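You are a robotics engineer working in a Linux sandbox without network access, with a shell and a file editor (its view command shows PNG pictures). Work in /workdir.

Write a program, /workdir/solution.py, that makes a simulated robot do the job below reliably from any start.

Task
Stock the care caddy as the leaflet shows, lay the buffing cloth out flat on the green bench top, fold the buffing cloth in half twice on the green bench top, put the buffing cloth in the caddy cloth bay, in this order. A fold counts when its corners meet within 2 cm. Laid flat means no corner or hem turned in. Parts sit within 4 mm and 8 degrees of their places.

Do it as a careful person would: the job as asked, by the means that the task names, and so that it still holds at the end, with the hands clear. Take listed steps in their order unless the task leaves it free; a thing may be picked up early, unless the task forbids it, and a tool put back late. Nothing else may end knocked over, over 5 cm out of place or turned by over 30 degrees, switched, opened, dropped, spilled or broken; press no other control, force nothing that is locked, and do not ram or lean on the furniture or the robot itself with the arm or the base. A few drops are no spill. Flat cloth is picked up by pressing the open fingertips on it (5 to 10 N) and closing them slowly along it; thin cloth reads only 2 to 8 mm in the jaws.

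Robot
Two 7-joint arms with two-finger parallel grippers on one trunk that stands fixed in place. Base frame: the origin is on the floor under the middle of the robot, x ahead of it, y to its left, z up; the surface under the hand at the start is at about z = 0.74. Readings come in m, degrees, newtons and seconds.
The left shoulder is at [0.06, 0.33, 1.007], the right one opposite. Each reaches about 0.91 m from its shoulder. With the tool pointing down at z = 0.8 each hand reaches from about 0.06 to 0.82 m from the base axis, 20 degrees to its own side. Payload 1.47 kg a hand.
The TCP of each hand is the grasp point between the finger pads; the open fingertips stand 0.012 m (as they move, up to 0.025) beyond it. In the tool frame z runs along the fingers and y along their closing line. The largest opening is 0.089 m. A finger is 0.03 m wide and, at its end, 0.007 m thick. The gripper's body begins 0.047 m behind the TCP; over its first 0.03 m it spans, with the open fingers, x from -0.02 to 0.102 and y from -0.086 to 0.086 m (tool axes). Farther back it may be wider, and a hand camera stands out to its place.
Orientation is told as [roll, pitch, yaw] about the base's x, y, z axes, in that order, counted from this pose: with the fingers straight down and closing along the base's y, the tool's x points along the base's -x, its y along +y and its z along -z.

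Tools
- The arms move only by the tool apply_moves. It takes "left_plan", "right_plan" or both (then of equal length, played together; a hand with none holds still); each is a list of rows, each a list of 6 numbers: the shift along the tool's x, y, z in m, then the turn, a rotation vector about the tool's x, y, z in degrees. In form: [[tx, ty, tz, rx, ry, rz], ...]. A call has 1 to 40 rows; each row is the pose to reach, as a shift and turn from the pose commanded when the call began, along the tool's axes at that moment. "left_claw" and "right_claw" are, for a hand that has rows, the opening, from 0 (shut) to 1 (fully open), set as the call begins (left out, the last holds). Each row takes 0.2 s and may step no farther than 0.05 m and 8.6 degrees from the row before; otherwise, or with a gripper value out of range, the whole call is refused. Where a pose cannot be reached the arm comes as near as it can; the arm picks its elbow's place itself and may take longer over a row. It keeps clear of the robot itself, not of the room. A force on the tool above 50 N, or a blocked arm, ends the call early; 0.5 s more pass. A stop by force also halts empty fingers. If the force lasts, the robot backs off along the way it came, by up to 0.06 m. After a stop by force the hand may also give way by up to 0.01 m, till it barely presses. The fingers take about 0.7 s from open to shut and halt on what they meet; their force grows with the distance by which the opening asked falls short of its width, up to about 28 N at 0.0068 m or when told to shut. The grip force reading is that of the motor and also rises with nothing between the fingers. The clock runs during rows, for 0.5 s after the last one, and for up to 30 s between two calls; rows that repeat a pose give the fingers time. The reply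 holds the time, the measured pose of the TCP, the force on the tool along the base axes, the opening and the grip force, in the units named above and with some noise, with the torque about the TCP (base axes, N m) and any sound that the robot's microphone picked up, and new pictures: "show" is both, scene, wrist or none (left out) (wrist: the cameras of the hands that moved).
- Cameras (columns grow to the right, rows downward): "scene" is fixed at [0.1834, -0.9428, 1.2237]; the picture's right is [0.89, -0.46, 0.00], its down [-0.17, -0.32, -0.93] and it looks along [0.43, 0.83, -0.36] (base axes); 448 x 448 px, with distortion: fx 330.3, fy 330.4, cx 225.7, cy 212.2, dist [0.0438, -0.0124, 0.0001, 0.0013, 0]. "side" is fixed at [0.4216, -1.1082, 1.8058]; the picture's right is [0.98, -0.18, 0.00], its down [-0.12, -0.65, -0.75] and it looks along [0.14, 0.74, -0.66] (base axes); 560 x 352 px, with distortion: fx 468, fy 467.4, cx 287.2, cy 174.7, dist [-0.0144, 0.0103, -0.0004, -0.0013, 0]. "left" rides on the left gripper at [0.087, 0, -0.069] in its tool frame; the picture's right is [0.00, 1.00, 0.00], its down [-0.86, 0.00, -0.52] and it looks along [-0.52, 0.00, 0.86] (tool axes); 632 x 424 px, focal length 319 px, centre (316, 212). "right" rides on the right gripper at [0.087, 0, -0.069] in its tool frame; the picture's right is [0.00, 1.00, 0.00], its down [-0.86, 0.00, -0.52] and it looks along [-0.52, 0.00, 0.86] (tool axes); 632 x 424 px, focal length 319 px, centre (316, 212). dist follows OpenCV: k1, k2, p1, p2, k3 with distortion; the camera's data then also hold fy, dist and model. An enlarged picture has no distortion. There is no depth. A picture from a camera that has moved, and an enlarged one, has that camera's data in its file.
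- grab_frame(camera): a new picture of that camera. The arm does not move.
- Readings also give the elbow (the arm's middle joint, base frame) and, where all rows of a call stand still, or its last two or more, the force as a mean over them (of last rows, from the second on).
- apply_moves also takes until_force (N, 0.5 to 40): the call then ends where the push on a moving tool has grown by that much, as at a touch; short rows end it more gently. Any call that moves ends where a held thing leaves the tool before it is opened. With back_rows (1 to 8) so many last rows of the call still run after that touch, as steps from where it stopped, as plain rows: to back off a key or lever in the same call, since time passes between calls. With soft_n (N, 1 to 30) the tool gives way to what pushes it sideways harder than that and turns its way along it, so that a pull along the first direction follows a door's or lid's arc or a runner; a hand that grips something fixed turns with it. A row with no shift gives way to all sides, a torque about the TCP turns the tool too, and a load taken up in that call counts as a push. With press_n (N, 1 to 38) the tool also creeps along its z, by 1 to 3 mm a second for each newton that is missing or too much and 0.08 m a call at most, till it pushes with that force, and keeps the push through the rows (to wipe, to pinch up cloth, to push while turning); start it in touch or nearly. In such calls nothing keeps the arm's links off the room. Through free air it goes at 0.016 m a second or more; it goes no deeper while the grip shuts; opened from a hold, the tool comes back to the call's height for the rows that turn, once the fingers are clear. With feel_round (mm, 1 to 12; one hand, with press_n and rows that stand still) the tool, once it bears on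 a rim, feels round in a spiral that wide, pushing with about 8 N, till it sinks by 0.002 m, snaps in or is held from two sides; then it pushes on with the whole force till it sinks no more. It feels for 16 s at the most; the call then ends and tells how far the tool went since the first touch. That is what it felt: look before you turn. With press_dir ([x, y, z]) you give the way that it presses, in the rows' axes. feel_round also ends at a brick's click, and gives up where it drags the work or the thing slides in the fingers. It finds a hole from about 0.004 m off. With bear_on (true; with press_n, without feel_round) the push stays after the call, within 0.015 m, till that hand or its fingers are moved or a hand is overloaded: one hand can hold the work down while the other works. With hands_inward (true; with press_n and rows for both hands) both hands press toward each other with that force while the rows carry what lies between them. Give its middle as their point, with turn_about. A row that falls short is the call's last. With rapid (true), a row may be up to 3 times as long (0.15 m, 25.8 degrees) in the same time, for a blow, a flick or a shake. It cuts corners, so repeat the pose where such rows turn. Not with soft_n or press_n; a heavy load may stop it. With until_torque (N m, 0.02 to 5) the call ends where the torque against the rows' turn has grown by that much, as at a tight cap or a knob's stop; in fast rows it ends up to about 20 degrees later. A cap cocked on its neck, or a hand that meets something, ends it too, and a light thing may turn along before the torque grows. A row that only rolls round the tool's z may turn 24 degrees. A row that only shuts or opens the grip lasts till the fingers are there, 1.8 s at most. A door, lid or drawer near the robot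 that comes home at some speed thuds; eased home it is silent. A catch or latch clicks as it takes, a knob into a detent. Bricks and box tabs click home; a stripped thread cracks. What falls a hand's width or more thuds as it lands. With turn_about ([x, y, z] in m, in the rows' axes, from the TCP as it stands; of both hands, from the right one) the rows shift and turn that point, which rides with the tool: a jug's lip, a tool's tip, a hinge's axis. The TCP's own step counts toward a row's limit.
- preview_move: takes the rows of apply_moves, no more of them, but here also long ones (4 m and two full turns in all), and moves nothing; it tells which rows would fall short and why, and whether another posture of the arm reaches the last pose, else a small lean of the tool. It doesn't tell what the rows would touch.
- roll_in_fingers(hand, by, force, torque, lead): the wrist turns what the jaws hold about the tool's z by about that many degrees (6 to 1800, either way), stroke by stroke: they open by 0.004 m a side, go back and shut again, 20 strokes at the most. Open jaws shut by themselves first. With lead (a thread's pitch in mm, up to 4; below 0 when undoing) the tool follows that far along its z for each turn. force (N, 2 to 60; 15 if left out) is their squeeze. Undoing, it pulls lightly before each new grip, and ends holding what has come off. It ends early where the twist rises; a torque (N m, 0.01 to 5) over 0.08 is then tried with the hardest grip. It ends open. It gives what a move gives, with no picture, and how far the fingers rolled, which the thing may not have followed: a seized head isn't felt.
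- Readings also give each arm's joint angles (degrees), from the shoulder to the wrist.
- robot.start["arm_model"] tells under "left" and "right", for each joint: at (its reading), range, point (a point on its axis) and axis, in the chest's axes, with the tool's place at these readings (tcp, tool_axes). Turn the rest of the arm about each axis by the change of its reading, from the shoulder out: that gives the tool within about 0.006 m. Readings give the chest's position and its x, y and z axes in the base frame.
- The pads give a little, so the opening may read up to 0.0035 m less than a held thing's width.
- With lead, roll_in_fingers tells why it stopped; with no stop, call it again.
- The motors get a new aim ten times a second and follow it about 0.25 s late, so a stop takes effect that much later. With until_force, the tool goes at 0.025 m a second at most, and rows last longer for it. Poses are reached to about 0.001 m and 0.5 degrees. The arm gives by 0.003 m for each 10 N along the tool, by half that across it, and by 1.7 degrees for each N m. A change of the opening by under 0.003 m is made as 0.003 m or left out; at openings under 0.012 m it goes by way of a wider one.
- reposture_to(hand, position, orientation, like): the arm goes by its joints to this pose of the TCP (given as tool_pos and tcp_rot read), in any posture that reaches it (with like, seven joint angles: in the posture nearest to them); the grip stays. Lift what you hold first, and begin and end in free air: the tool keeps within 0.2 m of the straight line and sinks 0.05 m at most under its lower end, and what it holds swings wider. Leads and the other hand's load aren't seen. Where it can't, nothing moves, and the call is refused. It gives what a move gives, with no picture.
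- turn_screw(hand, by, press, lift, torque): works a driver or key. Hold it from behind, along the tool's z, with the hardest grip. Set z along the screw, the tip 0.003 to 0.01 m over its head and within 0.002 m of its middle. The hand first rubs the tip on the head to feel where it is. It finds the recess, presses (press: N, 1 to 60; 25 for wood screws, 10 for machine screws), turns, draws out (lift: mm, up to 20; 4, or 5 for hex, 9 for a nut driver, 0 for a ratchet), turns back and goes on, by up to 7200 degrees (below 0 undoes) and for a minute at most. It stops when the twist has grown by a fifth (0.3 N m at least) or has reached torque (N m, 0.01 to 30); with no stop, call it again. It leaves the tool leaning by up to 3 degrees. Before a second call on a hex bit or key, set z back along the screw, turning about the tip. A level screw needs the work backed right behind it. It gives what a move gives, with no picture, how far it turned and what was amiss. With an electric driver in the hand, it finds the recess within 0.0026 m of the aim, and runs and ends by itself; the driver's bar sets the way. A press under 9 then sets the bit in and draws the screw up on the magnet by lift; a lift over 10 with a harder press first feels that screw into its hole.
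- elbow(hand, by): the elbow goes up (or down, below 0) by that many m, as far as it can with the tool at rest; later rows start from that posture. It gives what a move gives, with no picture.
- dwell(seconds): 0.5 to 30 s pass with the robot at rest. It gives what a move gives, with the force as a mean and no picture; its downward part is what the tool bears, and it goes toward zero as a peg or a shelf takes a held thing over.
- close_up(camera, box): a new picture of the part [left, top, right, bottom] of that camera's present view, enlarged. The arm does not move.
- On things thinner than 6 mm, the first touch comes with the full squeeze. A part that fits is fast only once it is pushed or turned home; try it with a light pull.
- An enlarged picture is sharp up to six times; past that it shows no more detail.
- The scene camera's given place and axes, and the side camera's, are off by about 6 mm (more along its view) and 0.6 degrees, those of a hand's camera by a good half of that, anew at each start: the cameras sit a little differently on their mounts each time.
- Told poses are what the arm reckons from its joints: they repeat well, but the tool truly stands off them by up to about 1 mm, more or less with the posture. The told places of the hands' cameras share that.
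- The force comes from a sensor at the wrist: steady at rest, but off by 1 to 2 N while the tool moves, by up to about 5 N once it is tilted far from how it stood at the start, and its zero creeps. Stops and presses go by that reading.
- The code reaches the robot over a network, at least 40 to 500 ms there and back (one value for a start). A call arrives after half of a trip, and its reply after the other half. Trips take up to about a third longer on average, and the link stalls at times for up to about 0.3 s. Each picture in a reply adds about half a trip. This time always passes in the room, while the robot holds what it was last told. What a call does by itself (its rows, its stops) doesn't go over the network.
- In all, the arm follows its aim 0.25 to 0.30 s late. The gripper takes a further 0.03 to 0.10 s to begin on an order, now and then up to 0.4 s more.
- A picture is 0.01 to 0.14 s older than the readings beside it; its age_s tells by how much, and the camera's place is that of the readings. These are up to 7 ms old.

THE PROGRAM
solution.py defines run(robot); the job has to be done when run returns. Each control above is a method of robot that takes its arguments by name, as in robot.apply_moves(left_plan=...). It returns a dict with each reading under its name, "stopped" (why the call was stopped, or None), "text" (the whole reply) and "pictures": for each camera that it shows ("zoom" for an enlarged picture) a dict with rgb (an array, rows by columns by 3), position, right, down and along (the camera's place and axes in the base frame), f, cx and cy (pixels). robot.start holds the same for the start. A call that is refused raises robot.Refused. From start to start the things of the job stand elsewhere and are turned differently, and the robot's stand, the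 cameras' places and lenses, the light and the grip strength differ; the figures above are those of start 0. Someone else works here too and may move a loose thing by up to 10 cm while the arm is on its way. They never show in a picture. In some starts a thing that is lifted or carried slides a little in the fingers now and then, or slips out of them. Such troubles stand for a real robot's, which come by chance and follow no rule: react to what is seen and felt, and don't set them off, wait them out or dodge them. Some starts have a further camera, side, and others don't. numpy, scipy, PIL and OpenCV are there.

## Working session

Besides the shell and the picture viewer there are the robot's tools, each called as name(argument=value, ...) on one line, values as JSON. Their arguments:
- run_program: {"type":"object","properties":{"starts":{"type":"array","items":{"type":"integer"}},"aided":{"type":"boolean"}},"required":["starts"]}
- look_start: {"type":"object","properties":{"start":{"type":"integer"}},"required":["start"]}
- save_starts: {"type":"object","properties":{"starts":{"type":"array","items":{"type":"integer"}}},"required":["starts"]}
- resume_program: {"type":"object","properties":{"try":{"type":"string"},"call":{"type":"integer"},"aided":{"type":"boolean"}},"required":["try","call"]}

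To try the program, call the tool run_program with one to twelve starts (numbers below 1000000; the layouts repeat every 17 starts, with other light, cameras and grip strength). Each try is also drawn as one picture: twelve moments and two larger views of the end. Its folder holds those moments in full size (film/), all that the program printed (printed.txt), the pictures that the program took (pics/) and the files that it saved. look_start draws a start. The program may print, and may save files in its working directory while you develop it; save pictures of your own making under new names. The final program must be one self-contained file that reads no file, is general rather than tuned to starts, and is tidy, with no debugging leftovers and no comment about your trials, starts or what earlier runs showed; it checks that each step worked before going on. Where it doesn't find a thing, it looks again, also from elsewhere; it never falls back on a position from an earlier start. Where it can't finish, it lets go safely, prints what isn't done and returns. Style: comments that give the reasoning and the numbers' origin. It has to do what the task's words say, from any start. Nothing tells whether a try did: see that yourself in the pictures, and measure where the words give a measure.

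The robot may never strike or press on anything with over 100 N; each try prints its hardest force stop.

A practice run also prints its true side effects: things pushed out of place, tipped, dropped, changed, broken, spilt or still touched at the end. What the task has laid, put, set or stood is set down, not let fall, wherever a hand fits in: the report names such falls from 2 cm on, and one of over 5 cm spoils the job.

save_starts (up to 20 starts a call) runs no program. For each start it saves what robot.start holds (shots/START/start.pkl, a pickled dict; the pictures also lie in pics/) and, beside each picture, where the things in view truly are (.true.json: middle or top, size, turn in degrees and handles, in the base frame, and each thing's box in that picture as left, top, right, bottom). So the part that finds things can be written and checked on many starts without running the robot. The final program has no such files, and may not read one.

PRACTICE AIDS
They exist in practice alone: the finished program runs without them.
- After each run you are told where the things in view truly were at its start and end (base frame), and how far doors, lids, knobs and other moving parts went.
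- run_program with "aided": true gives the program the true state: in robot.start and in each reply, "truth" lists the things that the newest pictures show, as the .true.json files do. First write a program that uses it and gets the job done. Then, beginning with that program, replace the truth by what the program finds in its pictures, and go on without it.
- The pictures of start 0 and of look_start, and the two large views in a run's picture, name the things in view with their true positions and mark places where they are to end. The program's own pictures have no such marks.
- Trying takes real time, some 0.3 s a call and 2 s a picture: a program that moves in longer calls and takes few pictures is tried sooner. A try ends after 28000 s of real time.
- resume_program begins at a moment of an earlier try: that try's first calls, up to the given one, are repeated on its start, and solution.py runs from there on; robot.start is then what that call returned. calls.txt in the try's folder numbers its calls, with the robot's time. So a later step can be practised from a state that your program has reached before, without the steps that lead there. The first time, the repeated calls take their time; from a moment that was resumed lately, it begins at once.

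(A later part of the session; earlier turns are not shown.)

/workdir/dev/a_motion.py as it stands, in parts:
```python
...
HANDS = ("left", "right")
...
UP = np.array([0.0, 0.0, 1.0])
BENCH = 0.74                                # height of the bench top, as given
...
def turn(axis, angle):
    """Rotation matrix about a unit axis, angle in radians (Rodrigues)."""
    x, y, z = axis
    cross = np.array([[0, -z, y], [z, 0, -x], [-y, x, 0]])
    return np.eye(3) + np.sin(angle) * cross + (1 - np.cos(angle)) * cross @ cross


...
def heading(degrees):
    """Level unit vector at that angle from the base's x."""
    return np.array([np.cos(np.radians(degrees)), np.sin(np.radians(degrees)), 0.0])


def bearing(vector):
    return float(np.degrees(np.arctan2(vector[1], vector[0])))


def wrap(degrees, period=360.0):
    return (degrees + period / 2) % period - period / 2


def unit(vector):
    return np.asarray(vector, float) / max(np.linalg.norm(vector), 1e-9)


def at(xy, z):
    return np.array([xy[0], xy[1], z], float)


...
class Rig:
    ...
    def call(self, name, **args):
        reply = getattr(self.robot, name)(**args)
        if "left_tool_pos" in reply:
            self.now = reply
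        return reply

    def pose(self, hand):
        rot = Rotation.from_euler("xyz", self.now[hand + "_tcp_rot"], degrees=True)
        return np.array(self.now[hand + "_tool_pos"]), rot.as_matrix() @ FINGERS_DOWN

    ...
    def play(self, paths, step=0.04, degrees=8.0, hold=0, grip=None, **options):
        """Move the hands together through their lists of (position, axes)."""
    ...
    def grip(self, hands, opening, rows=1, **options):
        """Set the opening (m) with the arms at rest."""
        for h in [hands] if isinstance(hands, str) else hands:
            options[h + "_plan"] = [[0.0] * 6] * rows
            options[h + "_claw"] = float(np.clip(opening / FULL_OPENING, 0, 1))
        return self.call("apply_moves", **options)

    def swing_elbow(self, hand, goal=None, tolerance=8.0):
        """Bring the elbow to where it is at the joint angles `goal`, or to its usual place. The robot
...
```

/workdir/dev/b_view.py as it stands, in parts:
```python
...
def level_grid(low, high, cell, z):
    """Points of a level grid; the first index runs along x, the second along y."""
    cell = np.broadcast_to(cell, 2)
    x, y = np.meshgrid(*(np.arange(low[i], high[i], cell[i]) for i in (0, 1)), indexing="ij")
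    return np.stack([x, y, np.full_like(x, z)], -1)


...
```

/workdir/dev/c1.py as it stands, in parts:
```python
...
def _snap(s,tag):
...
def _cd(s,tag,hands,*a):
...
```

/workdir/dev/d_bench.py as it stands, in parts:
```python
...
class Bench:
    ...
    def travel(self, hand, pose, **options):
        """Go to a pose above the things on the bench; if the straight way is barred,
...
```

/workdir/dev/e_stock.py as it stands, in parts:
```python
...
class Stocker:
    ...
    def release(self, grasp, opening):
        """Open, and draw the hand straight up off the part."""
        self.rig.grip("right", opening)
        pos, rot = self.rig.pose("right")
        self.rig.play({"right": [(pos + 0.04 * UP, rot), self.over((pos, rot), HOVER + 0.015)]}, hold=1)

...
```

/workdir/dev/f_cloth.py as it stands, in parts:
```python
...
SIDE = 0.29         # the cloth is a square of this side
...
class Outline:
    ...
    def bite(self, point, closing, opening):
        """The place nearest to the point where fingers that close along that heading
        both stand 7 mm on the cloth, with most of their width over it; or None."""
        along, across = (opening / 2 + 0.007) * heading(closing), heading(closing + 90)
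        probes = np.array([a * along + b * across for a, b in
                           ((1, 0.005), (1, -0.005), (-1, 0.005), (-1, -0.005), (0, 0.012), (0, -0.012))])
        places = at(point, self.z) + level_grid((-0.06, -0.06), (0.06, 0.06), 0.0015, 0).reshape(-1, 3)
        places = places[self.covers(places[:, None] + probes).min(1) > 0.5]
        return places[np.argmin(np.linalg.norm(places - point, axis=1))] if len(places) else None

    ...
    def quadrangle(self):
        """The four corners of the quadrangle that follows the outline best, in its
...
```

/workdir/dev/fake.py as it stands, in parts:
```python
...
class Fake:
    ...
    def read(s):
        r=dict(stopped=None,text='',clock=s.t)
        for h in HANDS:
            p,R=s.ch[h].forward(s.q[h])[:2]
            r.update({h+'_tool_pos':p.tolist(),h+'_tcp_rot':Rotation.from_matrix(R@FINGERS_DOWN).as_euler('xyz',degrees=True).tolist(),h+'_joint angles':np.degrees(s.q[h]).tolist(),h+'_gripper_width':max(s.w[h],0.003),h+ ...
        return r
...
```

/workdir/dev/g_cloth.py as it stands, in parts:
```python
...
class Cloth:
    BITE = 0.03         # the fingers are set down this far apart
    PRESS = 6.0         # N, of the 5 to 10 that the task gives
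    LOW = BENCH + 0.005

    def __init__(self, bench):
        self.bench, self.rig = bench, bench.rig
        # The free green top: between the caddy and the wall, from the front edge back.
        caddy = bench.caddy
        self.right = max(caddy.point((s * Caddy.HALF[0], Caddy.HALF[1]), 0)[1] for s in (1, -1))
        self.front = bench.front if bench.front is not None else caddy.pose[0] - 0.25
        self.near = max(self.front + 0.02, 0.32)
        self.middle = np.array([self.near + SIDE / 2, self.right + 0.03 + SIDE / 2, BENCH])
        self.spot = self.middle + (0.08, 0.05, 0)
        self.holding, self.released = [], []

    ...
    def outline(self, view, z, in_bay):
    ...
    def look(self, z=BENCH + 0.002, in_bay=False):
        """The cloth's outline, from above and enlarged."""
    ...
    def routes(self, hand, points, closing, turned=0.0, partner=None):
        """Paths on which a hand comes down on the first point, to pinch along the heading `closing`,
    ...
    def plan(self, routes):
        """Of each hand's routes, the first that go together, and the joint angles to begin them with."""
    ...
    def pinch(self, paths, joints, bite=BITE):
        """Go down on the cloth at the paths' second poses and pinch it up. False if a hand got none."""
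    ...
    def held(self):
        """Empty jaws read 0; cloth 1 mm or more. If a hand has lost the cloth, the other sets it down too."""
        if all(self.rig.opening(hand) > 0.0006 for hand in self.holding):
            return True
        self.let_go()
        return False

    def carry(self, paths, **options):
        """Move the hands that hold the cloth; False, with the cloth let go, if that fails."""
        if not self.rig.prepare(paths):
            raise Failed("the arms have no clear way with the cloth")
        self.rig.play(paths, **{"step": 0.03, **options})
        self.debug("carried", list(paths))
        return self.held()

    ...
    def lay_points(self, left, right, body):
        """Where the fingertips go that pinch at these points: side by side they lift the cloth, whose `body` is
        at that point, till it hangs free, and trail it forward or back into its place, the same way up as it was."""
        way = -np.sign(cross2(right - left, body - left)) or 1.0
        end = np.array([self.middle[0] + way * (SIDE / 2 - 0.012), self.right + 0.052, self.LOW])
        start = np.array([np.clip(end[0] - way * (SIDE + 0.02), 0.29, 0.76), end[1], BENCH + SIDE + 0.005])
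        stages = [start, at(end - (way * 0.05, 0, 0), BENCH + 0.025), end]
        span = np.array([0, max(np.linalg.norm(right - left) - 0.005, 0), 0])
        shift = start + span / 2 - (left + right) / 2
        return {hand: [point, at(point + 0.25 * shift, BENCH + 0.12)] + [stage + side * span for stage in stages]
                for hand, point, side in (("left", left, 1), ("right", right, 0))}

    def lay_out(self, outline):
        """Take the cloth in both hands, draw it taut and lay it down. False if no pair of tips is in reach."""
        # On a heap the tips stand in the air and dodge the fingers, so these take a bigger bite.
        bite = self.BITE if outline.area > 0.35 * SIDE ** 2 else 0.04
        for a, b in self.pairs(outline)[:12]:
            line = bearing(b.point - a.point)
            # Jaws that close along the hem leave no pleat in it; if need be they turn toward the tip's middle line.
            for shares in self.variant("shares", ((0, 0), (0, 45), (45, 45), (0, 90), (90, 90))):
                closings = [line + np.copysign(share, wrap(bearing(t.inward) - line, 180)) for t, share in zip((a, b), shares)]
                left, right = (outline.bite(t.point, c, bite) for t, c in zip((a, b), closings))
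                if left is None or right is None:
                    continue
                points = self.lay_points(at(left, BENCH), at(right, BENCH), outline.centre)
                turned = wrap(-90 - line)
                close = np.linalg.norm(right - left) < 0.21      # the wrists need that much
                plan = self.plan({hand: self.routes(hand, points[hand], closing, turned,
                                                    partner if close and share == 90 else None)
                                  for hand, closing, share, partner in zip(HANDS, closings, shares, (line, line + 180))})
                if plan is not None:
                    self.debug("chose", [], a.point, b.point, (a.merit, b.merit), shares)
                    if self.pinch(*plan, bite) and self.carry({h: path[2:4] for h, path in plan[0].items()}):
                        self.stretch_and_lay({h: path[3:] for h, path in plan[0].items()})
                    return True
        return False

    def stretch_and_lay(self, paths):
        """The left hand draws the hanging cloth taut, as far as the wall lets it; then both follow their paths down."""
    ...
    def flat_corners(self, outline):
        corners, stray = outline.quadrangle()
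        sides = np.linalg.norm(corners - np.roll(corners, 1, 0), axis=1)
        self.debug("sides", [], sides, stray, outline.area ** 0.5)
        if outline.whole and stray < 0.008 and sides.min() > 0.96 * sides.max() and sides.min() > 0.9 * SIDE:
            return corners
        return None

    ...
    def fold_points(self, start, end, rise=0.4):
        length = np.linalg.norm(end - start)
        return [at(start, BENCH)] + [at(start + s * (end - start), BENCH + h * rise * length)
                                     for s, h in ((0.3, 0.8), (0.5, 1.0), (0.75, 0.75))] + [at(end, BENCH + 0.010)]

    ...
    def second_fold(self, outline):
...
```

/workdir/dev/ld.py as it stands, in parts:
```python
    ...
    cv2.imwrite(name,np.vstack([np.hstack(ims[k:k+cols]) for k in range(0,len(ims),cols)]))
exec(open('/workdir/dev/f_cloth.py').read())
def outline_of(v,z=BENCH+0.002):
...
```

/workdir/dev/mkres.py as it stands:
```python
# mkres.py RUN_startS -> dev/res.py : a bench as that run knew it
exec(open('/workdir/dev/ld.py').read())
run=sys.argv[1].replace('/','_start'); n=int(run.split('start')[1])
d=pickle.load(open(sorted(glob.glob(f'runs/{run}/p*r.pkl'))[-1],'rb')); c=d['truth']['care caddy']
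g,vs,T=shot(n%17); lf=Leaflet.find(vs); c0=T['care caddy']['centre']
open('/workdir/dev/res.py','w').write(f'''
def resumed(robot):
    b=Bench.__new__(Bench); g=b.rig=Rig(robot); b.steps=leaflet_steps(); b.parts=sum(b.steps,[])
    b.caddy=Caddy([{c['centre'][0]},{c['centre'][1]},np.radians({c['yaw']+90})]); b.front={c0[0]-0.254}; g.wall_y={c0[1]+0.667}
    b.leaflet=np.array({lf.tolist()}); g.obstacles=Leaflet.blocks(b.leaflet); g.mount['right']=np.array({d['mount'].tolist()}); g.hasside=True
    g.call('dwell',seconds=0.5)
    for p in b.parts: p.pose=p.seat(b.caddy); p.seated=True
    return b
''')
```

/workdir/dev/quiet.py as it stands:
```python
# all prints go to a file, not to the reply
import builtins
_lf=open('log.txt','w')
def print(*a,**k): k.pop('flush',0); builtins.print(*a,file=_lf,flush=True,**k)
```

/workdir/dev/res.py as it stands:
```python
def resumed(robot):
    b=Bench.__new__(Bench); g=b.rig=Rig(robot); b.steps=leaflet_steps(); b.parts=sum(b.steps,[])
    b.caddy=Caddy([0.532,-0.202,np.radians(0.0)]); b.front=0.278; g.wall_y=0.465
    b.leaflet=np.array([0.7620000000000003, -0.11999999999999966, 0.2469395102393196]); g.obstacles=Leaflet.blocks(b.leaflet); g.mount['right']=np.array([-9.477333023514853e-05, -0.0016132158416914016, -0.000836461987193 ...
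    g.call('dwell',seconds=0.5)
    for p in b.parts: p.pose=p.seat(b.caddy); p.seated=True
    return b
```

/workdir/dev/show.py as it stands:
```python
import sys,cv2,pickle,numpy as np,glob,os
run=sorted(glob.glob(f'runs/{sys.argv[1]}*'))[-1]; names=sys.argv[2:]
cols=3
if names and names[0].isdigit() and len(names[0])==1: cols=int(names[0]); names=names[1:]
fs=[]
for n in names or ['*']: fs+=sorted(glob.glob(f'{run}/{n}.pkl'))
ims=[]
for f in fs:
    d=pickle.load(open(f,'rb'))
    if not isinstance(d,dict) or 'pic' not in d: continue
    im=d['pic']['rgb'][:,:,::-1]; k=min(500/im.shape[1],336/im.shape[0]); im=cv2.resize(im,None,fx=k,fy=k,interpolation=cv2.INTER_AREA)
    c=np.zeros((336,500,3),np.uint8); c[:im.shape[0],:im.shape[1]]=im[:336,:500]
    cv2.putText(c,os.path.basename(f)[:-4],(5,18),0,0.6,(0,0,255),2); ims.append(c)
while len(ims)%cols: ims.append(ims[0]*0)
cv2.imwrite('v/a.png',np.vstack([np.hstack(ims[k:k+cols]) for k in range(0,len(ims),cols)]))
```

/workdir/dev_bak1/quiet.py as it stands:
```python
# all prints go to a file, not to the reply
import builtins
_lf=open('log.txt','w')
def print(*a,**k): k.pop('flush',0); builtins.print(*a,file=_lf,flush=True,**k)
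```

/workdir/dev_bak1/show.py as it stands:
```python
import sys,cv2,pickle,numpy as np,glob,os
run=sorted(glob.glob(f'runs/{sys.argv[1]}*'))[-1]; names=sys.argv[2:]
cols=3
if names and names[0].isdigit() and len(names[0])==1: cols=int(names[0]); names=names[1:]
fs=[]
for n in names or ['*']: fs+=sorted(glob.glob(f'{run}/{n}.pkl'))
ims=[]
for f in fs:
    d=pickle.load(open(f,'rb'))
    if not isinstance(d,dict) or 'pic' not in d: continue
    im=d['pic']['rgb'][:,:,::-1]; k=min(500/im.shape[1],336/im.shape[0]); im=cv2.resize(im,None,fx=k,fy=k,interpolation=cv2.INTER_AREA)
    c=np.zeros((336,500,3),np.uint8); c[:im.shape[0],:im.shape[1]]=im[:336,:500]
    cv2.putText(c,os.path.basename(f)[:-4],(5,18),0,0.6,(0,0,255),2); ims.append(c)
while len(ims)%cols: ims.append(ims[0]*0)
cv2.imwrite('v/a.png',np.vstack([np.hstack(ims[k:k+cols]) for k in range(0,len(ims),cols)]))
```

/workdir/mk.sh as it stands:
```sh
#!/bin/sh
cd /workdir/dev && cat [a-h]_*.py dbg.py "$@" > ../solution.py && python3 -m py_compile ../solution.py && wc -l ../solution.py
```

View /workdir/v/a.png

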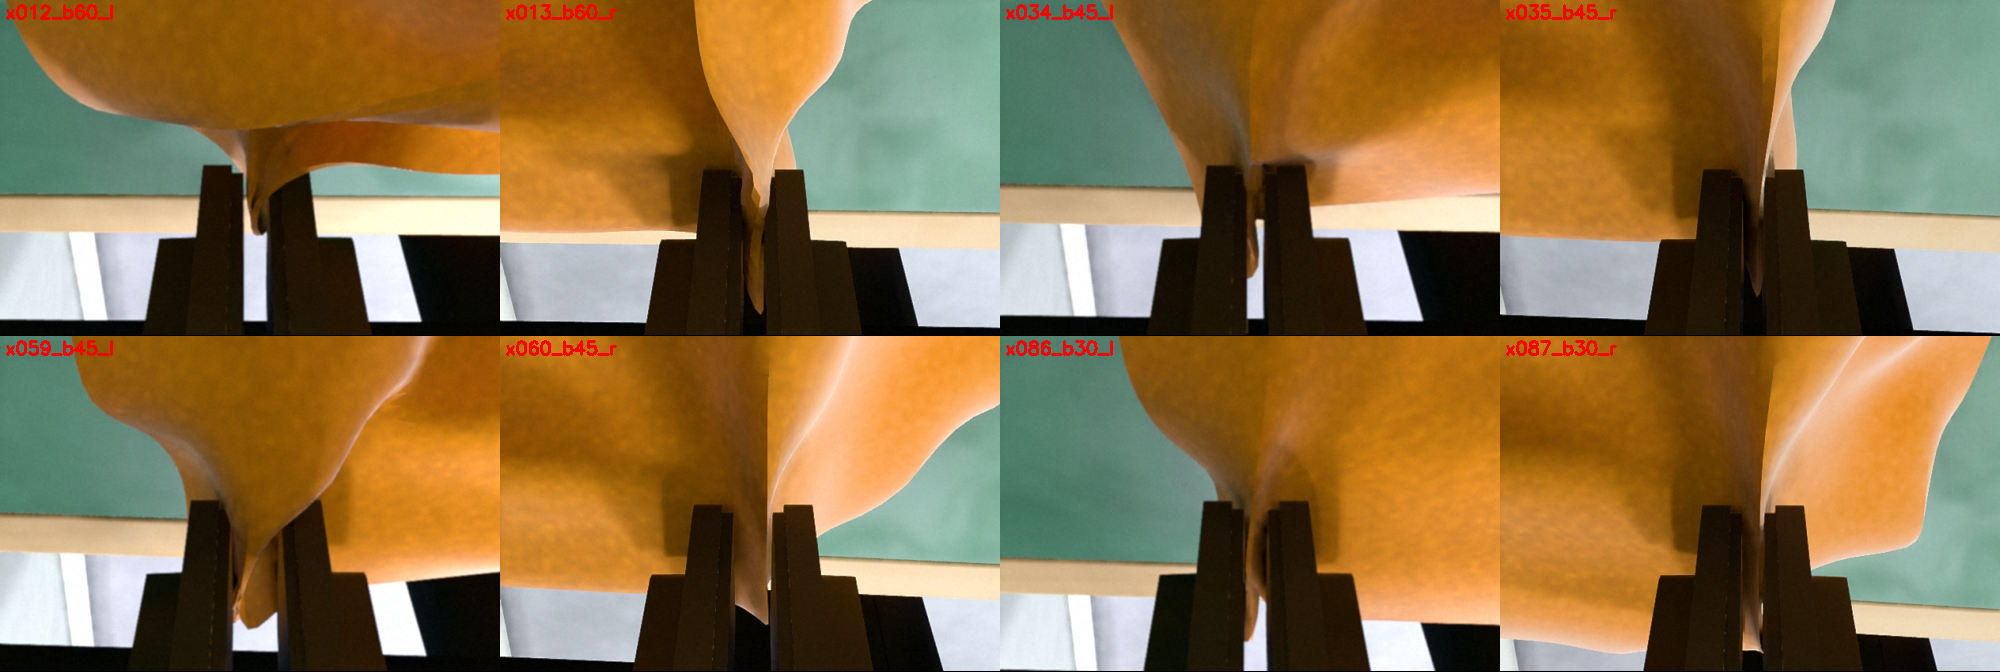

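```bash
cd /workdir; python3 - <<'EOF'
p='dev/f_cloth.py'; s=open(p).read()
s=s.replace('''        both stand 7 mm on the cloth, with most of their width over it; or None."""
        along, across = (opening / 2 + 0.007) * heading(closing), heading(closing + 90)
        probes = np.array([a * along + b * across for a, b in
                           ((1, 0.005), (1, -0.005), (-1, 0.005), (-1, -0.005), (0, 0.012), (0, -0.012))])
        places = at(point, self.z) + level_grid((-0.06, -0.06), (0.06, 0.06), 0.0015, 0).reshape(-1, 3)
''','''        stand wholly on the cloth (they are 7 mm thick and 30 mm wide); or None."""
        along, across = (opening / 2 + 0.011) * heading(closing), heading(closing + 90)
        probes = np.array([a * along + b * across for a, b in
                           ((1, 0.005), (1, -0.005), (-1, 0.005), (-1, -0.005), (0, 0.015), (0, -0.015))])
        places = at(point, self.z) + level_grid((-0.07, -0.07), (0.07, 0.07), 0.0015, 0).reshape(-1, 3)
''')
open(p,'w').write(s)
p='dev/g_cloth.py'; s=open(p).read()
s=s.replace("BITE = 0.03  ","BITE = 0.045 ").replace("PRESS = 6.0","PRESS = 7.0")
s=s.replace("self.near = max(self.front + 0.02, 0.32)","self.near = max(self.front + 0.04, 0.32)")
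s=s.replace("bite = self.BITE if outline.area > 0.35 * SIDE ** 2 else 0.04","bite = self.BITE")
s=s.replace("start = np.array([np.clip(end[0] - way * (SIDE + 0.02), 0.29, 0.76), end[1], BENCH + SIDE + 0.005])","start = np.array([np.clip(end[0] - way * (SIDE + 0.01), self.near, 0.76), end[1], BENCH + SIDE + 0.005])")
s=s.replace("self.right + 0.052, self.LOW])","self.right + 0.065, self.LOW])")
open(p,'w').write(s)
EOF
python3 dev/mkres.py 021/4; cat dev/res.py; cat > dev/x4.py <<'EOF'
def wrist(g,tag,hands=HANDS):
    for h in hands:
        p=g.call('close_up',camera=h,box=[166,130,466,330])['pictures']['zoom']; pickle.dump(dict(pic=p),open(f'w{g.n:03d}_{tag}_{h[0]}.pkl','wb'))
def rel_press(c,apart=0.022,press=3,opening=0.05):
    g=c.rig; P={h:g.pose(h) for h in HANDS}; way=unit(at(P['left'][0]-P['right'][0],0))
    g.play({h:[(P[h][0]-0.002*UP,P[h][1])] for h in HANDS},step=0.005)
    g.grip(HANDS,0,rows=3,press_n=press); _cd(c,'pressed',HANDS)
    P={h:g.pose(h) for h in HANDS}
    g.play({h:[(P[h][0]+s*apart*way,P[h][1])] for h,s in zip(HANDS,(1,-1))},step=0.008,grip=opening,press_n=press,hold=1); _cd(c,'opened',HANDS)
def cycle(c,far,release):
    g=c.rig; o=c.look(); c.flat_corners(o); T=np.array(g.truth['buffing cloth']['own_corners']); order=np.argsort(T[:,0]); P=sorted(T[order[2:] if far else order[:2]],key=lambda p:-p[1])
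    line=bearing(P[1]-P[0]); l,r=[at(o.bite(p,line,c.BITE),BENCH) for p in P]; pts=c.lay_points(l,r,o.centre)
    paths,joints=c.plan({h:c.routes(h,pts[h],line,wrap(-90-line)) for h in HANDS})
    if not c.pinch(paths,joints): return
    c.carry({h:p[2:4] for h,p in paths.items()})
    c.let_go=lambda:None; c.stretch_and_lay({h:p[3:] for h,p in paths.items()}); del c.let_go
    wrist(g,'laid'); release(c); wrist(g,'open'); c.holding=[]
    g.play({h:[(g.pose(h)[0]+0.06*UP,g.pose(h)[1])] for h in HANDS},step=0.02)
WRIST=()
def run(robot):
    b=resumed(robot); g=b.rig; c=Cloth(b); c.open=0
    try:
        cycle(c,True,rel_press)
        cycle(c,False,rel_press)
        cycle(c,True,lambda c:c.rig.grip(HANDS,0.06,rows=2))
        o=c.look(); c.flat_corners(o)
    except Exception: print(traceback.format_exc()[-900:])
EOF
./mk.sh quiet.py r1.py c1.py res.py x4.py; sed -n 84,87p runs/021_start4/calls.txt | cut -c1-150
```

```text
def resumed(robot):
    b=Bench.__new__(Bench); g=b.rig=Rig(robot); b.steps=leaflet_steps(); b.parts=sum(b.steps,[])
    b.caddy=Caddy([0.532,-0.202,np.radians(0.0)]); b.front=0.278; g.wall_y=0.465
    b.leaflet=np.array([0.7560000000000003, -0.08799999999999963, 0.37401914291880917]); g.obstacles=Leaflet.blocks(b.leaflet); g.mount['right']=np.array([-0.0037793254936984945, 0.002228697612893456, 0.003484925975288879, -0.0022024294160156283, -0.0021986987802941173, -0.0020480123172380094]); g.hasside=True
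    g.call('dwell',seconds=0.5)
    for p in b.parts: p.pose=p.seat(b.caddy); p.seated=True
    return b
2215 ../solution.py
84 177.2 s grab_frame
85 177.6 s close_up
86 180.8 s apply_moves
87 182.4 s reposture_to
```

resume_program(try="021_start4", call=85, aided=true)

```text
start 4: the program ran to its end; ended at 321 s after 78 calls; force stops 0; side effects: none; picture: runs/023_start4/film.png
truly, at the start (base frame, m): guitar polish bottle middle [0.384, -0.277, 0.796], turned -124.0 degrees; lemon oil bottle middle [0.405, 0.113, 0.789], turned 51.0 degrees; fret paste tin middle [0.38, -0.13, 0.753], turned 21.0 degrees; string cleaner stick middle [0.313, -0.243, 0.78], turned 66.0 degrees; fret eraser middle [0.343, -0.404, 0.754], turned 131.0 degrees; dusting brush middle [0.406, 0.041, 0.79], turned -118.0 degrees; buffing cloth middle [0.571, 0.201, 0.761], its own corners [[0.522, 0.175, 0.741], [0.596, 0.086, 0.741], [0.515, 0.154, 0.75], [0.576, 0.353, 0.741]], 25% lying open; green bench top top [0.677, 0.035, 0.74], turned 90.0 degrees; caddy cloth bay top [0.532, -0.136, 0.746], turned 90.0 degrees; care caddy middle [0.532, -0.202, 0.757], turned -90.0 degrees
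truly, at the end (base frame, m): guitar polish bottle middle [0.384, -0.277, 0.796], turned -124.0 degrees; lemon oil bottle middle [0.599, -0.262, 0.797], turned 51.0 degrees; fret paste tin middle [0.38, -0.13, 0.753], turned 21.0 degrees; string cleaner stick middle [0.313, -0.243, 0.78], turned 66.0 degrees; fret eraser middle [0.343, -0.404, 0.754], turned 131.0 degrees; dusting brush middle [0.472, -0.261, 0.798], turned -118.0 degrees; buffing cloth middle [0.468, 0.14, 0.742], its own corners [[0.616, 0.274, 0.741], [0.61, -0.004, 0.742], [0.318, 0.001, 0.741], [0.334, 0.292, 0.741]], 96% lying open; green bench top top [0.677, 0.035, 0.74], turned 90.0 degrees; caddy cloth bay top [0.532, -0.136, 0.746], turned 90.0 degrees
```

```bash
cd /workdir; cut -c1-200 runs/023_start4/log.txt; python3 dev/show.py 023_start4 4 'w*'; cp v/a.png v/b.png; python3 dev/story.py 023/4; python3 -c "
import cv2,numpy as np
a=cv2.imread('v/a.png');b=cv2.imread('v/b.png');a=cv2.resize(a,(b.shape[1],a.shape[0]*b.shape[1]//a.shape[1]));cv2.imwrite('v/a.png',cv2.resize(np.vstack([a,b]),None,fx=0.8,fy=0.8,interpolation=cv2.INTER_AREA))"
```

```text
#4 t=181 sides [211, 246, 289, 307] 17 262
    truth [[530, 295, 741], [595, 7, 741], [309, 5, 741], [337, 262, 744]] 0.78 0.774
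#12 t=203 shut r[575, 43, 742] yaw193 ln1 sw-2 F[-1.6, 5.3, 7.6] w3.2 l[527, 254, 742] yaw193 ln1 sw-31 F[1.9, -6.0, 6.8] w4.0
#13 t=207 carried l[320, 248, 1034] yaw180 ln10 sw-48 F[1.2, -8.1, -1.0] w4.0 r[322, 30, 1030] yaw180 ln0 sw1 F[0.0, 9.3, 0.0] w3.6
#14 t=209 stretched l[320, 247, 1034] yaw180 ln10 sw-48 F[0.9, -4.2, -0.3] w2.3 r[321, 33, 1031] yaw180 ln0 sw1 F[0.1, 5.2, -0.3] w3.2
#15 t=213 carried l[596, 244, 744] yaw180 ln0 sw-32 F[0.1, -6.3, 1.5] w2.3 r[597, 30, 745] yaw180 ln0 sw-2 F[0.5, 6.2, 0.0] w3.2
#19 t=216 pressed l[597, 244, 744] yaw180 ln0 sw-32 F[-0.5, -5.5, 3.2] w2.3 r[597, 29, 743] yaw180 ln0 sw-2 F[0.5, 6.0, 2.1] w3.2
#20 t=218 opened l[596, 271, 742] yaw180 ln1 sw-32 F[-0.1, -0.3, 0.8] w49.7 r[599, 3, 740] yaw180 ln0 sw-2 F[0.3, 0.8, 1.1] w49.7
#29 t=229 sides [302, 296, 268, 287] 13 288
    truth [[607, 232, 741], [614, -8, 742], [321, -7, 743], [335, 280, 757]] 0.95 0.761
#36 t=248 shut r[339, 30, 742] yaw178 ln1 sw-3 F[-0.9, 5.0, 7.1] w2.9 l[344, 247, 742] yaw177 ln0 sw-31 F[-0.4, -3.6, 8.1] w3.6
#37 t=252 carried l[631, 246, 1031] yaw180 ln0 sw-41 F[0.1, -4.4, -0.4] w3.2 r[631, 28, 1030] yaw180 ln9 sw-4 F[-0.4, 4.4, 0.2] w2.9
#38 t=254 stretched l[631, 247, 1031] yaw180 ln0 sw-41 F[0.3, -2.7, -0.9] w3.2 r[630, 31, 1031] yaw180 ln10 sw-4 F[-0.2, 2.9, 0.0] w2.3
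#39 t=258 carried l[333, 246, 745] yaw180 ln0 sw-27 F[0.0, -3.6, 0.0] w3.2 r[334, 29, 746] yaw180 ln0 sw-3 F[0.2, 3.5, 0.1] w2.3
#43 t=262 pressed l[333, 245, 742] yaw180 ln0 sw-26 F[-0.4, -2.6, 3.3] w3.2 r[333, 29, 742] yaw180 ln0 sw-3 F[-0.8, 2.8, 3.8] w2.3
#44 t=264 opened l[332, 267, 741] yaw180 ln0 sw-26 F[0.3, 0.0, 0.0] w49.7 r[333, 5, 740] yaw180 ln0 sw-3 F[0.3, 0.4, 1.7] w50.4
#53 t=273 sides [291, 290, 293, 298] 10 293
    truth [[598, 281, 741], [606, -12, 741], [316, -11, 741], [321, 274, 741]] 0.98 0.754
#62 t=295 shut r[593, 27, 742] yaw182 ln1 sw-1 F[0.7, 5.9, 6.8] w3.2 l[586, 242, 742] yaw181 ln1 sw-30 F[0.1, -7.6, 6.7] w2.9
#63 t=299 carried l[319, 249, 1033] yaw180 ln10 sw-45 F[0.7, -9.5, -1.0] w2.9 r[320, 32, 1029] yaw180 ln0 sw1 F[0.0, 9.2, -0.2] w3.2
#64 t=301 stretched l[320, 249, 1033] yaw181 ln10 sw-45 F[0.3, -4.6, -0.8] w2.9 r[319, 36, 1031] yaw180 ln1 sw1 F[0.1, 5.0, -0.1] w2.3
#65 t=305 carried l[597, 243, 745] yaw180 ln0 sw-29 F[0.1, -7.3, 0.4] w2.9 r[596, 29, 745] yaw180 ln0 sw-2 F[0.1, 6.8, 0.0] w2.3
#78 t=320 sides [300, 293, 283, 290] 8 291
    truth [[616, 274, 741], [610, -4, 742], [318, 1, 741], [334, 292, 741]] 0.96 0.753
4
```

View /workdir/v/a.png

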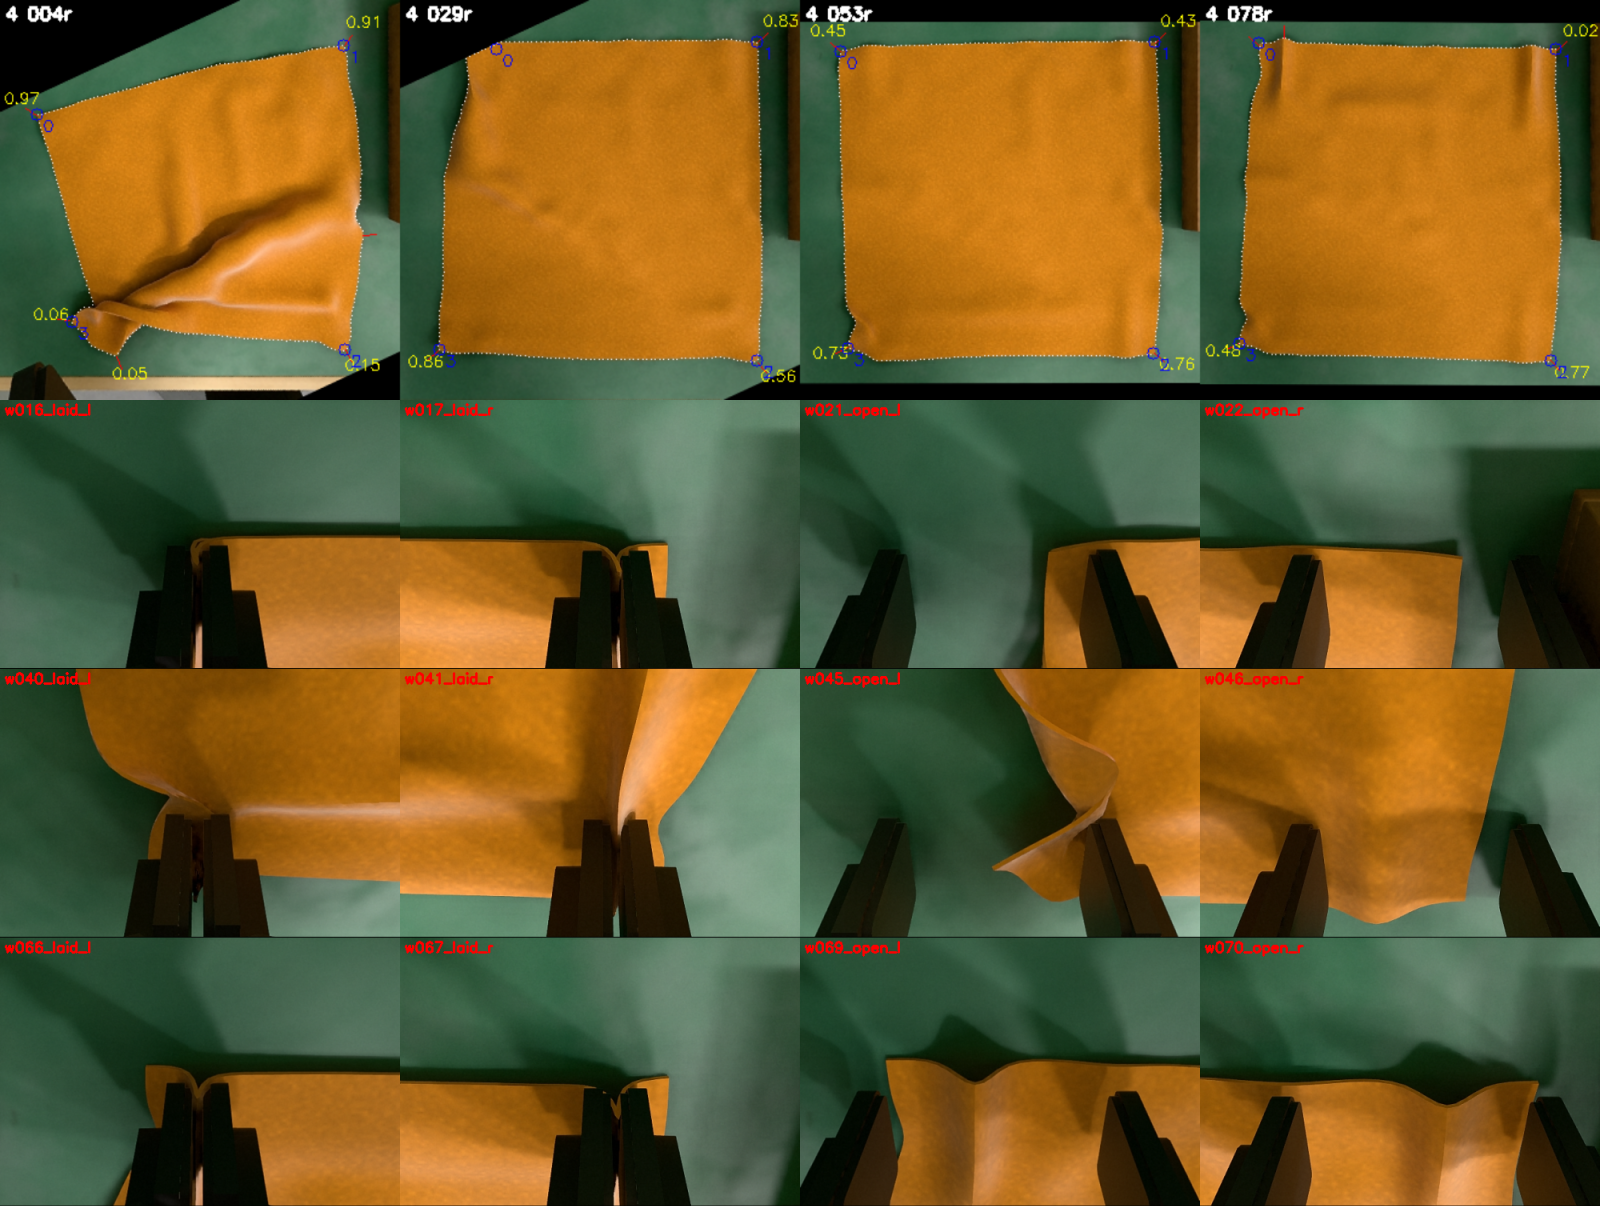

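```bash
cd /workdir; head -3 runs/023_start4/calls.txt; grep -n close_up runs/023_start4/calls.txt | tr '\n' ';'; cat > dev/x5.py <<'EOF'
def wrist(g,tag,hands=HANDS):
    for h in hands:
        p=g.call('close_up',camera=h,box=[136,90,496,330])['pictures']['zoom']; pickle.dump(dict(pic=p),open(f'w{g.n:03d}_{tag}_{h[0]}.pkl','wb'))
def shut(c,paths,joints,bite=0.045,ease=0.006):
    b,g=c.bench,c.rig; hands=[h for h in HANDS[::-1] if h in paths]
    for h in hands: b.travel(h,paths[h][0],grip=bite)
    for h in hands: g.swing_elbow(h,joints[h])
    D={h:paths[h][1] for h in hands}
    g.play({h:[(p+0.016*UP,r)] for h,(p,r) in D.items()},step=0.03)
    g.play({h:[(p+0.003*UP,r)] for h,(p,r) in D.items()},step=0.005,until_force=4)
    g.grip(hands,bite,rows=4,press_n=c.PRESS)
    P={h:g.pose(h) for h in hands}; mid=np.mean([p for p,_ in P.values()],0)
    g.play({h:[(p+ease*unit(at(mid-p,0)),r)] for h,(p,r) in P.items()},grip=0,hold=4,press_n=c.PRESS)
    c.holding=hands; _cd(c,'shut',hands); return c.held()
def fold1(c,o,inset,short,zend,leave):
    g=c.rig; C=o.quadrangle()[0]; order=np.argsort(C[:,0]); near,far=(np.array(sorted(C[i],key=lambda c:-c[1])) for i in (order[:2],order[2:]))
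    along=unit(near[1]-near[0]); routes={}; ways={}
    for i,h in enumerate(HANDS):
        way=ways[h]=unit(far[i]-near[i]); s=(1,-1)[i]
        start=near[i]+s*0.034*along+inset*way; end=far[i]+s*0.040*along-short*way
        pts=c.fold_points(start+s*0.006*along,end); pts[0]=at(start,BENCH); pts[-1][2]=BENCH+zend
        routes[h]=c.routes(h,pts,bearing(along))
    paths,joints=c.plan(routes)
    if not shut(c,paths,joints): return
    c.carry({h:p[2:] for h,p in paths.items()},step=0.02); wrist(g,'laid')
    g.play({h:[(g.pose(h)[0]-s*0.02*along,g.pose(h)[1])] for h,s in zip(HANDS,(1,-1))},grip=0.05,step=0.008,hold=1); wrist(g,'open'); c.holding=[]
    g.play({h:[(g.pose(h)[0]+a*ways[h]+z*UP,g.pose(h)[1]) for a,z in leave] for h in HANDS},step=0.015); wrist(g,'left')
WRIST=()
def run(robot):
    b=resumed(robot); g=b.rig; c=Cloth(b); c.open=0; c.spot=c.middle
    try:
        o=c.look(); c.flat_corners(o)
        fold1(c,o,0.012,0.035,0.014,((0.03,0.01),(0.05,0.05)))
        o=c.look(BENCH+0.005); c.flat_corners(o)
        c.second_fold(o); o=c.look(BENCH+0.008); c.flat_corners(o); print('FOLD2',g.n)
    except Exception: print(traceback.format_exc()[-900:])
EOF
./mk.sh quiet.py r1.py c1.py res.py x5.py
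cat > dev/both.sh <<'EOF'
#!/bin/sh
# both.sh RUN/S : top views above, wrist close-ups below
cd /workdir; python3 dev/show.py $(echo $1 | sed 's#/#_start#') ${2:-4} 'w*'; cp v/a.png v/b.png; python3 dev/story.py $1; python3 -c "
import cv2,numpy as np
a=cv2.imread('v/a.png');b=cv2.imread('v/b.png');k=min(b.shape[1]/a.shape[1],1.5);a=cv2.resize(a,None,fx=k,fy=k);A=np.zeros((a.shape[0],b.shape[1],3),np.uint8);A[:,:a.shape[1]]=a[:,:b.shape[1]];k=1600/b.shape[1];cv2.imwrite('v/a.png',cv2.resize(np.vstack([A,b]),None,fx=k,fy=k,interpolation=cv2.INTER_AREA))"
EOF
chmod +x dev/both.sh
```

```text
1 5.2 s apply_moves
2 9.4 s reposture_to
3 10.8 s reposture_to
46:46 89.0 s close_up;66:66 136.0 s close_up;85:85 177.6 s close_up;89:89 181.9 s close_up;101:101 213.0 s close_up;102:102 213.5 s close_up;106:106 218.2 s close_up;107:107 218.7 s close_up;114:114 230.0 s close_up;125:125 258.5 s close_up;126:126 259.0 s close_up;130:130 263.8 s close_up;131:131 264.3 s close_up;138:138 273.8 s close_up;151:151 305.0 s close_up;152:152 305.6 s close_up;154:154 308.8 s close_up;155:155 309.3 s close_up;163:163 320.9 s close_up;2224 ../solution.py
```

resume_program(try="023_start4", call=138, aided=true)

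```text
start 4: the program ran to its end; ended at 319 s after 29 calls; force stops 0; side effects: none; picture: runs/024_start4/film.png
truly, at the start (base frame, m): guitar polish bottle middle [0.384, -0.277, 0.796], turned -124.0 degrees; lemon oil bottle middle [0.405, 0.113, 0.789], turned 51.0 degrees; fret paste tin middle [0.38, -0.13, 0.753], turned 21.0 degrees; string cleaner stick middle [0.313, -0.243, 0.78], turned 66.0 degrees; fret eraser middle [0.343, -0.404, 0.754], turned 131.0 degrees; dusting brush middle [0.406, 0.041, 0.79], turned -118.0 degrees; buffing cloth middle [0.571, 0.201, 0.761], its own corners [[0.522, 0.175, 0.741], [0.596, 0.086, 0.741], [0.515, 0.154, 0.75], [0.576, 0.353, 0.741]], 25% lying open; green bench top top [0.677, 0.035, 0.74], turned 90.0 degrees; caddy cloth bay top [0.532, -0.136, 0.746], turned 90.0 degrees; care caddy middle [0.532, -0.202, 0.757], turned -90.0 degrees
truly, at the end (base frame, m): guitar polish bottle middle [0.384, -0.277, 0.796], turned -124.0 degrees; lemon oil bottle middle [0.599, -0.268, 0.797], turned 49.0 degrees; fret paste tin middle [0.38, -0.13, 0.753], turned 21.0 degrees; string cleaner stick middle [0.313, -0.243, 0.78], turned 66.0 degrees; fret eraser middle [0.343, -0.404, 0.754], turned 131.0 degrees; dusting brush middle [0.473, -0.264, 0.798], turned -119.0 degrees; buffing cloth middle [0.563, 0.115, 0.744], its own corners [[0.619, 0.26, 0.741], [0.611, -0.034, 0.741], [0.561, -0.022, 0.744], [0.58, 0.236, 0.743]], 42% lying open; green bench top top [0.677, 0.035, 0.74], turned 90.0 degrees; caddy cloth bay top [0.535, -0.141, 0.746], turned 89.0 degrees; care caddy middle [0.534, -0.207, 0.757], turned -91.0 degrees
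```

```bash
cd /workdir; cut -c1-200 runs/024_start4/log.txt; dev/both.sh 024/4
```

```text
#4 t=277 sides [291, 291, 294, 298] 10 293
    truth [[598, 281, 741], [606, -12, 741], [316, -11, 741], [321, 274, 741]] 0.98 0.754
#11 t=292 shut r[327, 28, 742] yaw181 ln1 sw-4 F[0.1, 7.7, 2.3] w2.9 l[325, 229, 742] yaw181 ln1 sw-32 F[0.8, -8.4, 3.2] w3.2
#12 t=297 carried l[565, 235, 750] yaw180 ln1 sw-36 F[0.7, -15.3, -0.2] w3.2 r[569, 32, 751] yaw181 ln1 sw-6 F[-0.4, 15.7, 0.4] w3.2
#28 t=314 sides [301, 118, 292, 118] 3 187
    truth [[619, 260, 741], [611, -34, 741], [561, -22, 744], [580, 236, 743]] 0.42 0.772
Traceback (most recent call last):
  File "solution.py", line 2223, in run
    c.second_fold(o); o=c.look(BENCH+0.008); c.flat_corners(o); print('FOLD2',g.n)
    ~~~~~~~~~~~~~^^^
  File "solution.py", line 2060, in second_fold
    raise Failed("the hand cannot get at the cloth's end")
<run_path>.Failed: the hand cannot get at the cloth's end

2
```

View /workdir/v/a.png

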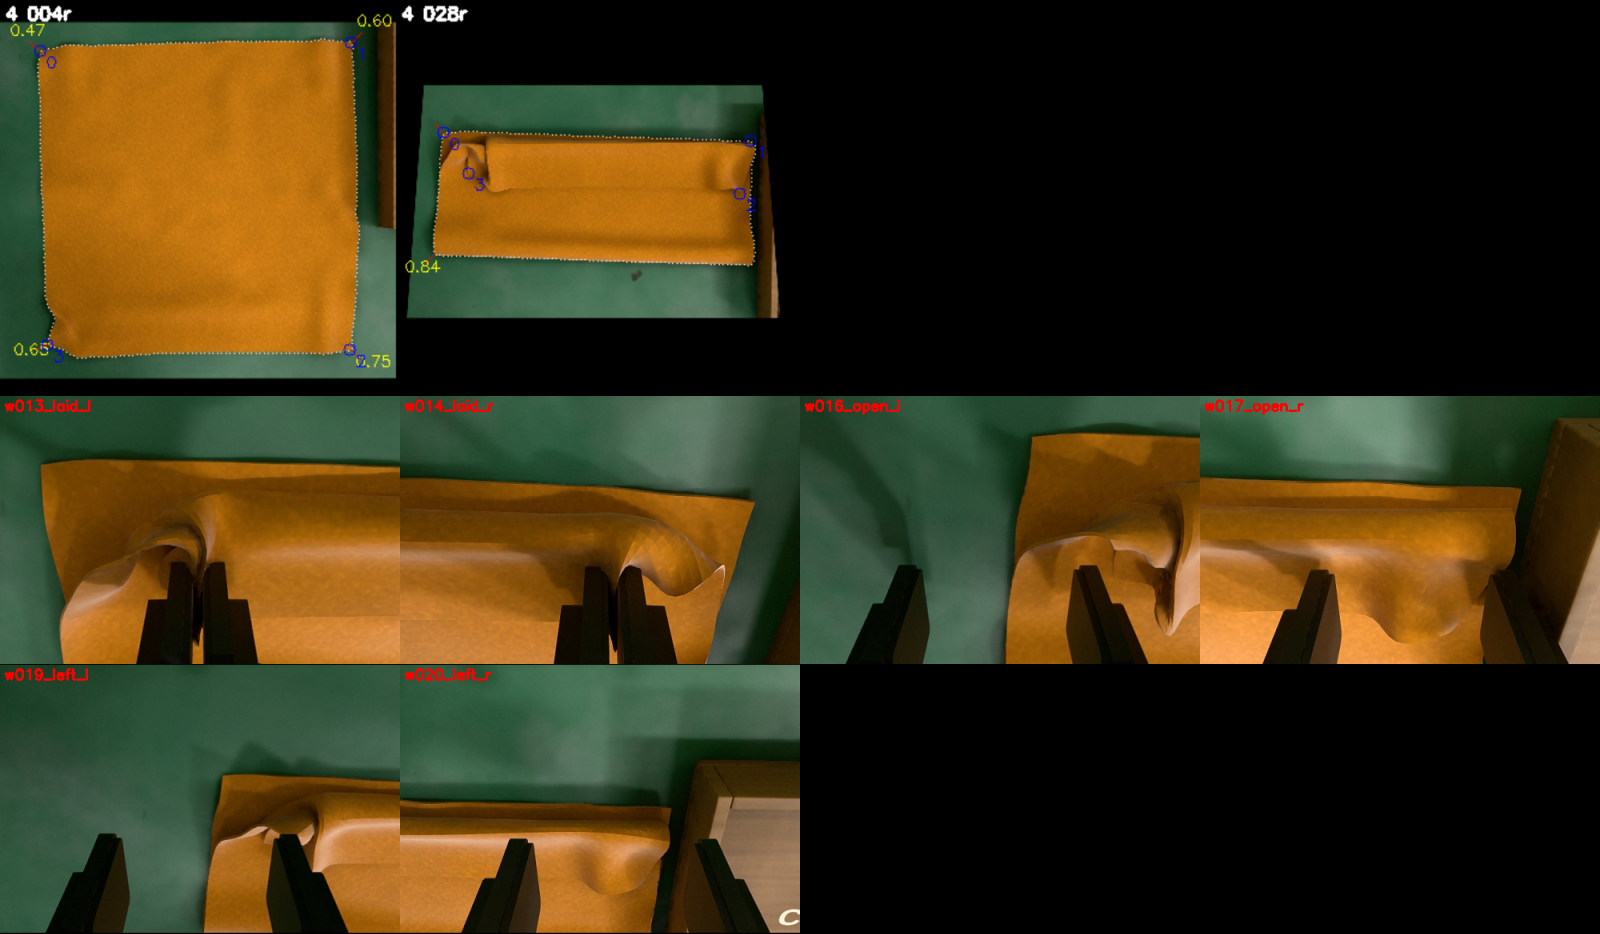

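```bash
cd /workdir; python3 - <<'EOF'
s=open('dev/x5.py').read(); s=s[:s.index('def fold1')]
s+='''
def halve(c,grips,closing,target,way,length,turned=0,inward=None,bite=0.045,zend=0.008):
    g=c.rig; mid=np.mean(list(grips.values()),0); R=turn(UP,np.radians(turned)); routes={}
    end=target+way*(length/2-0.02); start=end-way*(length+0.015)
    for h,p in grips.items():
        off=R@(p-mid)*0.985
        pts=[at(p,BENCH),at(mid+(p-mid)*0.985,BENCH+0.12),at(start+off,BENCH+length+0.01),at(end-0.04*way+off,BENCH+0.025),at(end+off,BENCH+zend)]
        routes[h]=c.routes(h,pts,closing,turned,None if inward is None else inward[h])
    print({h:len(r) for h,r in routes.items()})
    paths,joints=c.plan(routes); hands=list(paths)
    if not shut(c,paths,joints,bite,ease=0): return
    c.carry({h:p[2:4] for h,p in paths.items()},step=0.02); _snap(c,'hang')
    c.carry({h:p[4:] for h,p in paths.items()},step=0.02); wrist(g,'laid',hands)
    g.play({h:[(g.pose(h)[0]+0.015*way,g.pose(h)[1])] for h in hands},grip=0.035,step=0.008,hold=1); c.holding=[]
    g.play({h:[(g.pose(h)[0]+0.02*way+0.05*UP,g.pose(h)[1])] for h in hands},step=0.015); wrist(g,'left',hands)
WRIST=()
def sides(o):
    C=o.quadrangle()[0]; M=(C+np.roll(C,1,0))/2; return M[np.argmax(M[:,1])],M[np.argmin(M[:,1])],M[np.argmin(M[:,0])],M[np.argmax(M[:,0])]
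def run(robot):
    b=resumed(robot); g=b.rig; c=Cloth(b); c.open=0; c.spot=c.middle
    try:
        o=c.look(); c.flat_corners(o); L,R,N,F=sides(o); u=unit(L-R)
        halve(c,dict(left=L-0.016*u,right=R+0.016*u),bearing(u)+90,c.middle+(0,0.02,0),heading(0),0.146,wrap(90-bearing(u)))
        o=c.look(BENCH+0.005); c.flat_corners(o); print('FOLD1',g.n); L,R,N,F=sides(o); u=unit(L-R)
        halve(c,dict(left=(L+R)/2),bearing(u),c.middle+(0,0.02,0),heading(90),0.146,wrap(90-bearing(u)),bite=0.05,zend=0.012)
        o=c.look(BENCH+0.008); c.flat_corners(o); print('FOLD2',g.n)
    except Exception: print(traceback.format_exc()[-900:])
'''
open('dev/x6.py','w').write(s)
EOF
./mk.sh quiet.py r1.py c1.py res.py x6.py
```

```text
2229 ../solution.py
```

resume_program(try="023_start4", call=138, aided=true)

```text
start 4: the program ran to its end; ended at 322 s after 27 calls; force stops 0; side effects: none; picture: runs/025_start4/film.png
truly, at the start (base frame, m): guitar polish bottle middle [0.384, -0.277, 0.796], turned -124.0 degrees; lemon oil bottle middle [0.405, 0.113, 0.789], turned 51.0 degrees; fret paste tin middle [0.38, -0.13, 0.753], turned 21.0 degrees; string cleaner stick middle [0.313, -0.243, 0.78], turned 66.0 degrees; fret eraser middle [0.343, -0.404, 0.754], turned 131.0 degrees; dusting brush middle [0.406, 0.041, 0.79], turned -118.0 degrees; buffing cloth middle [0.571, 0.201, 0.761], its own corners [[0.522, 0.175, 0.741], [0.596, 0.086, 0.741], [0.515, 0.154, 0.75], [0.576, 0.353, 0.741]], 25% lying open; green bench top top [0.677, 0.035, 0.74], turned 90.0 degrees; caddy cloth bay top [0.532, -0.136, 0.746], turned 90.0 degrees; care caddy middle [0.532, -0.202, 0.757], turned -90.0 degrees
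truly, at the end (base frame, m): guitar polish bottle middle [0.384, -0.277, 0.796], turned -124.0 degrees; lemon oil bottle middle [0.599, -0.262, 0.797], turned 51.0 degrees; fret paste tin middle [0.38, -0.13, 0.753], turned 21.0 degrees; string cleaner stick middle [0.313, -0.243, 0.78], turned 66.0 degrees; fret eraser middle [0.343, -0.404, 0.754], turned 131.0 degrees; dusting brush middle [0.472, -0.261, 0.798], turned -118.0 degrees; buffing cloth middle [0.455, 0.16, 0.743], its own corners [[0.39, 0.306, 0.743], [0.391, 0.011, 0.741], [0.385, 0.015, 0.742], [0.389, 0.306, 0.745]], 51% lying open; green bench top top [0.677, 0.035, 0.74], turned 90.0 degrees; caddy cloth bay top [0.532, -0.136, 0.746], turned 90.0 degrees
```

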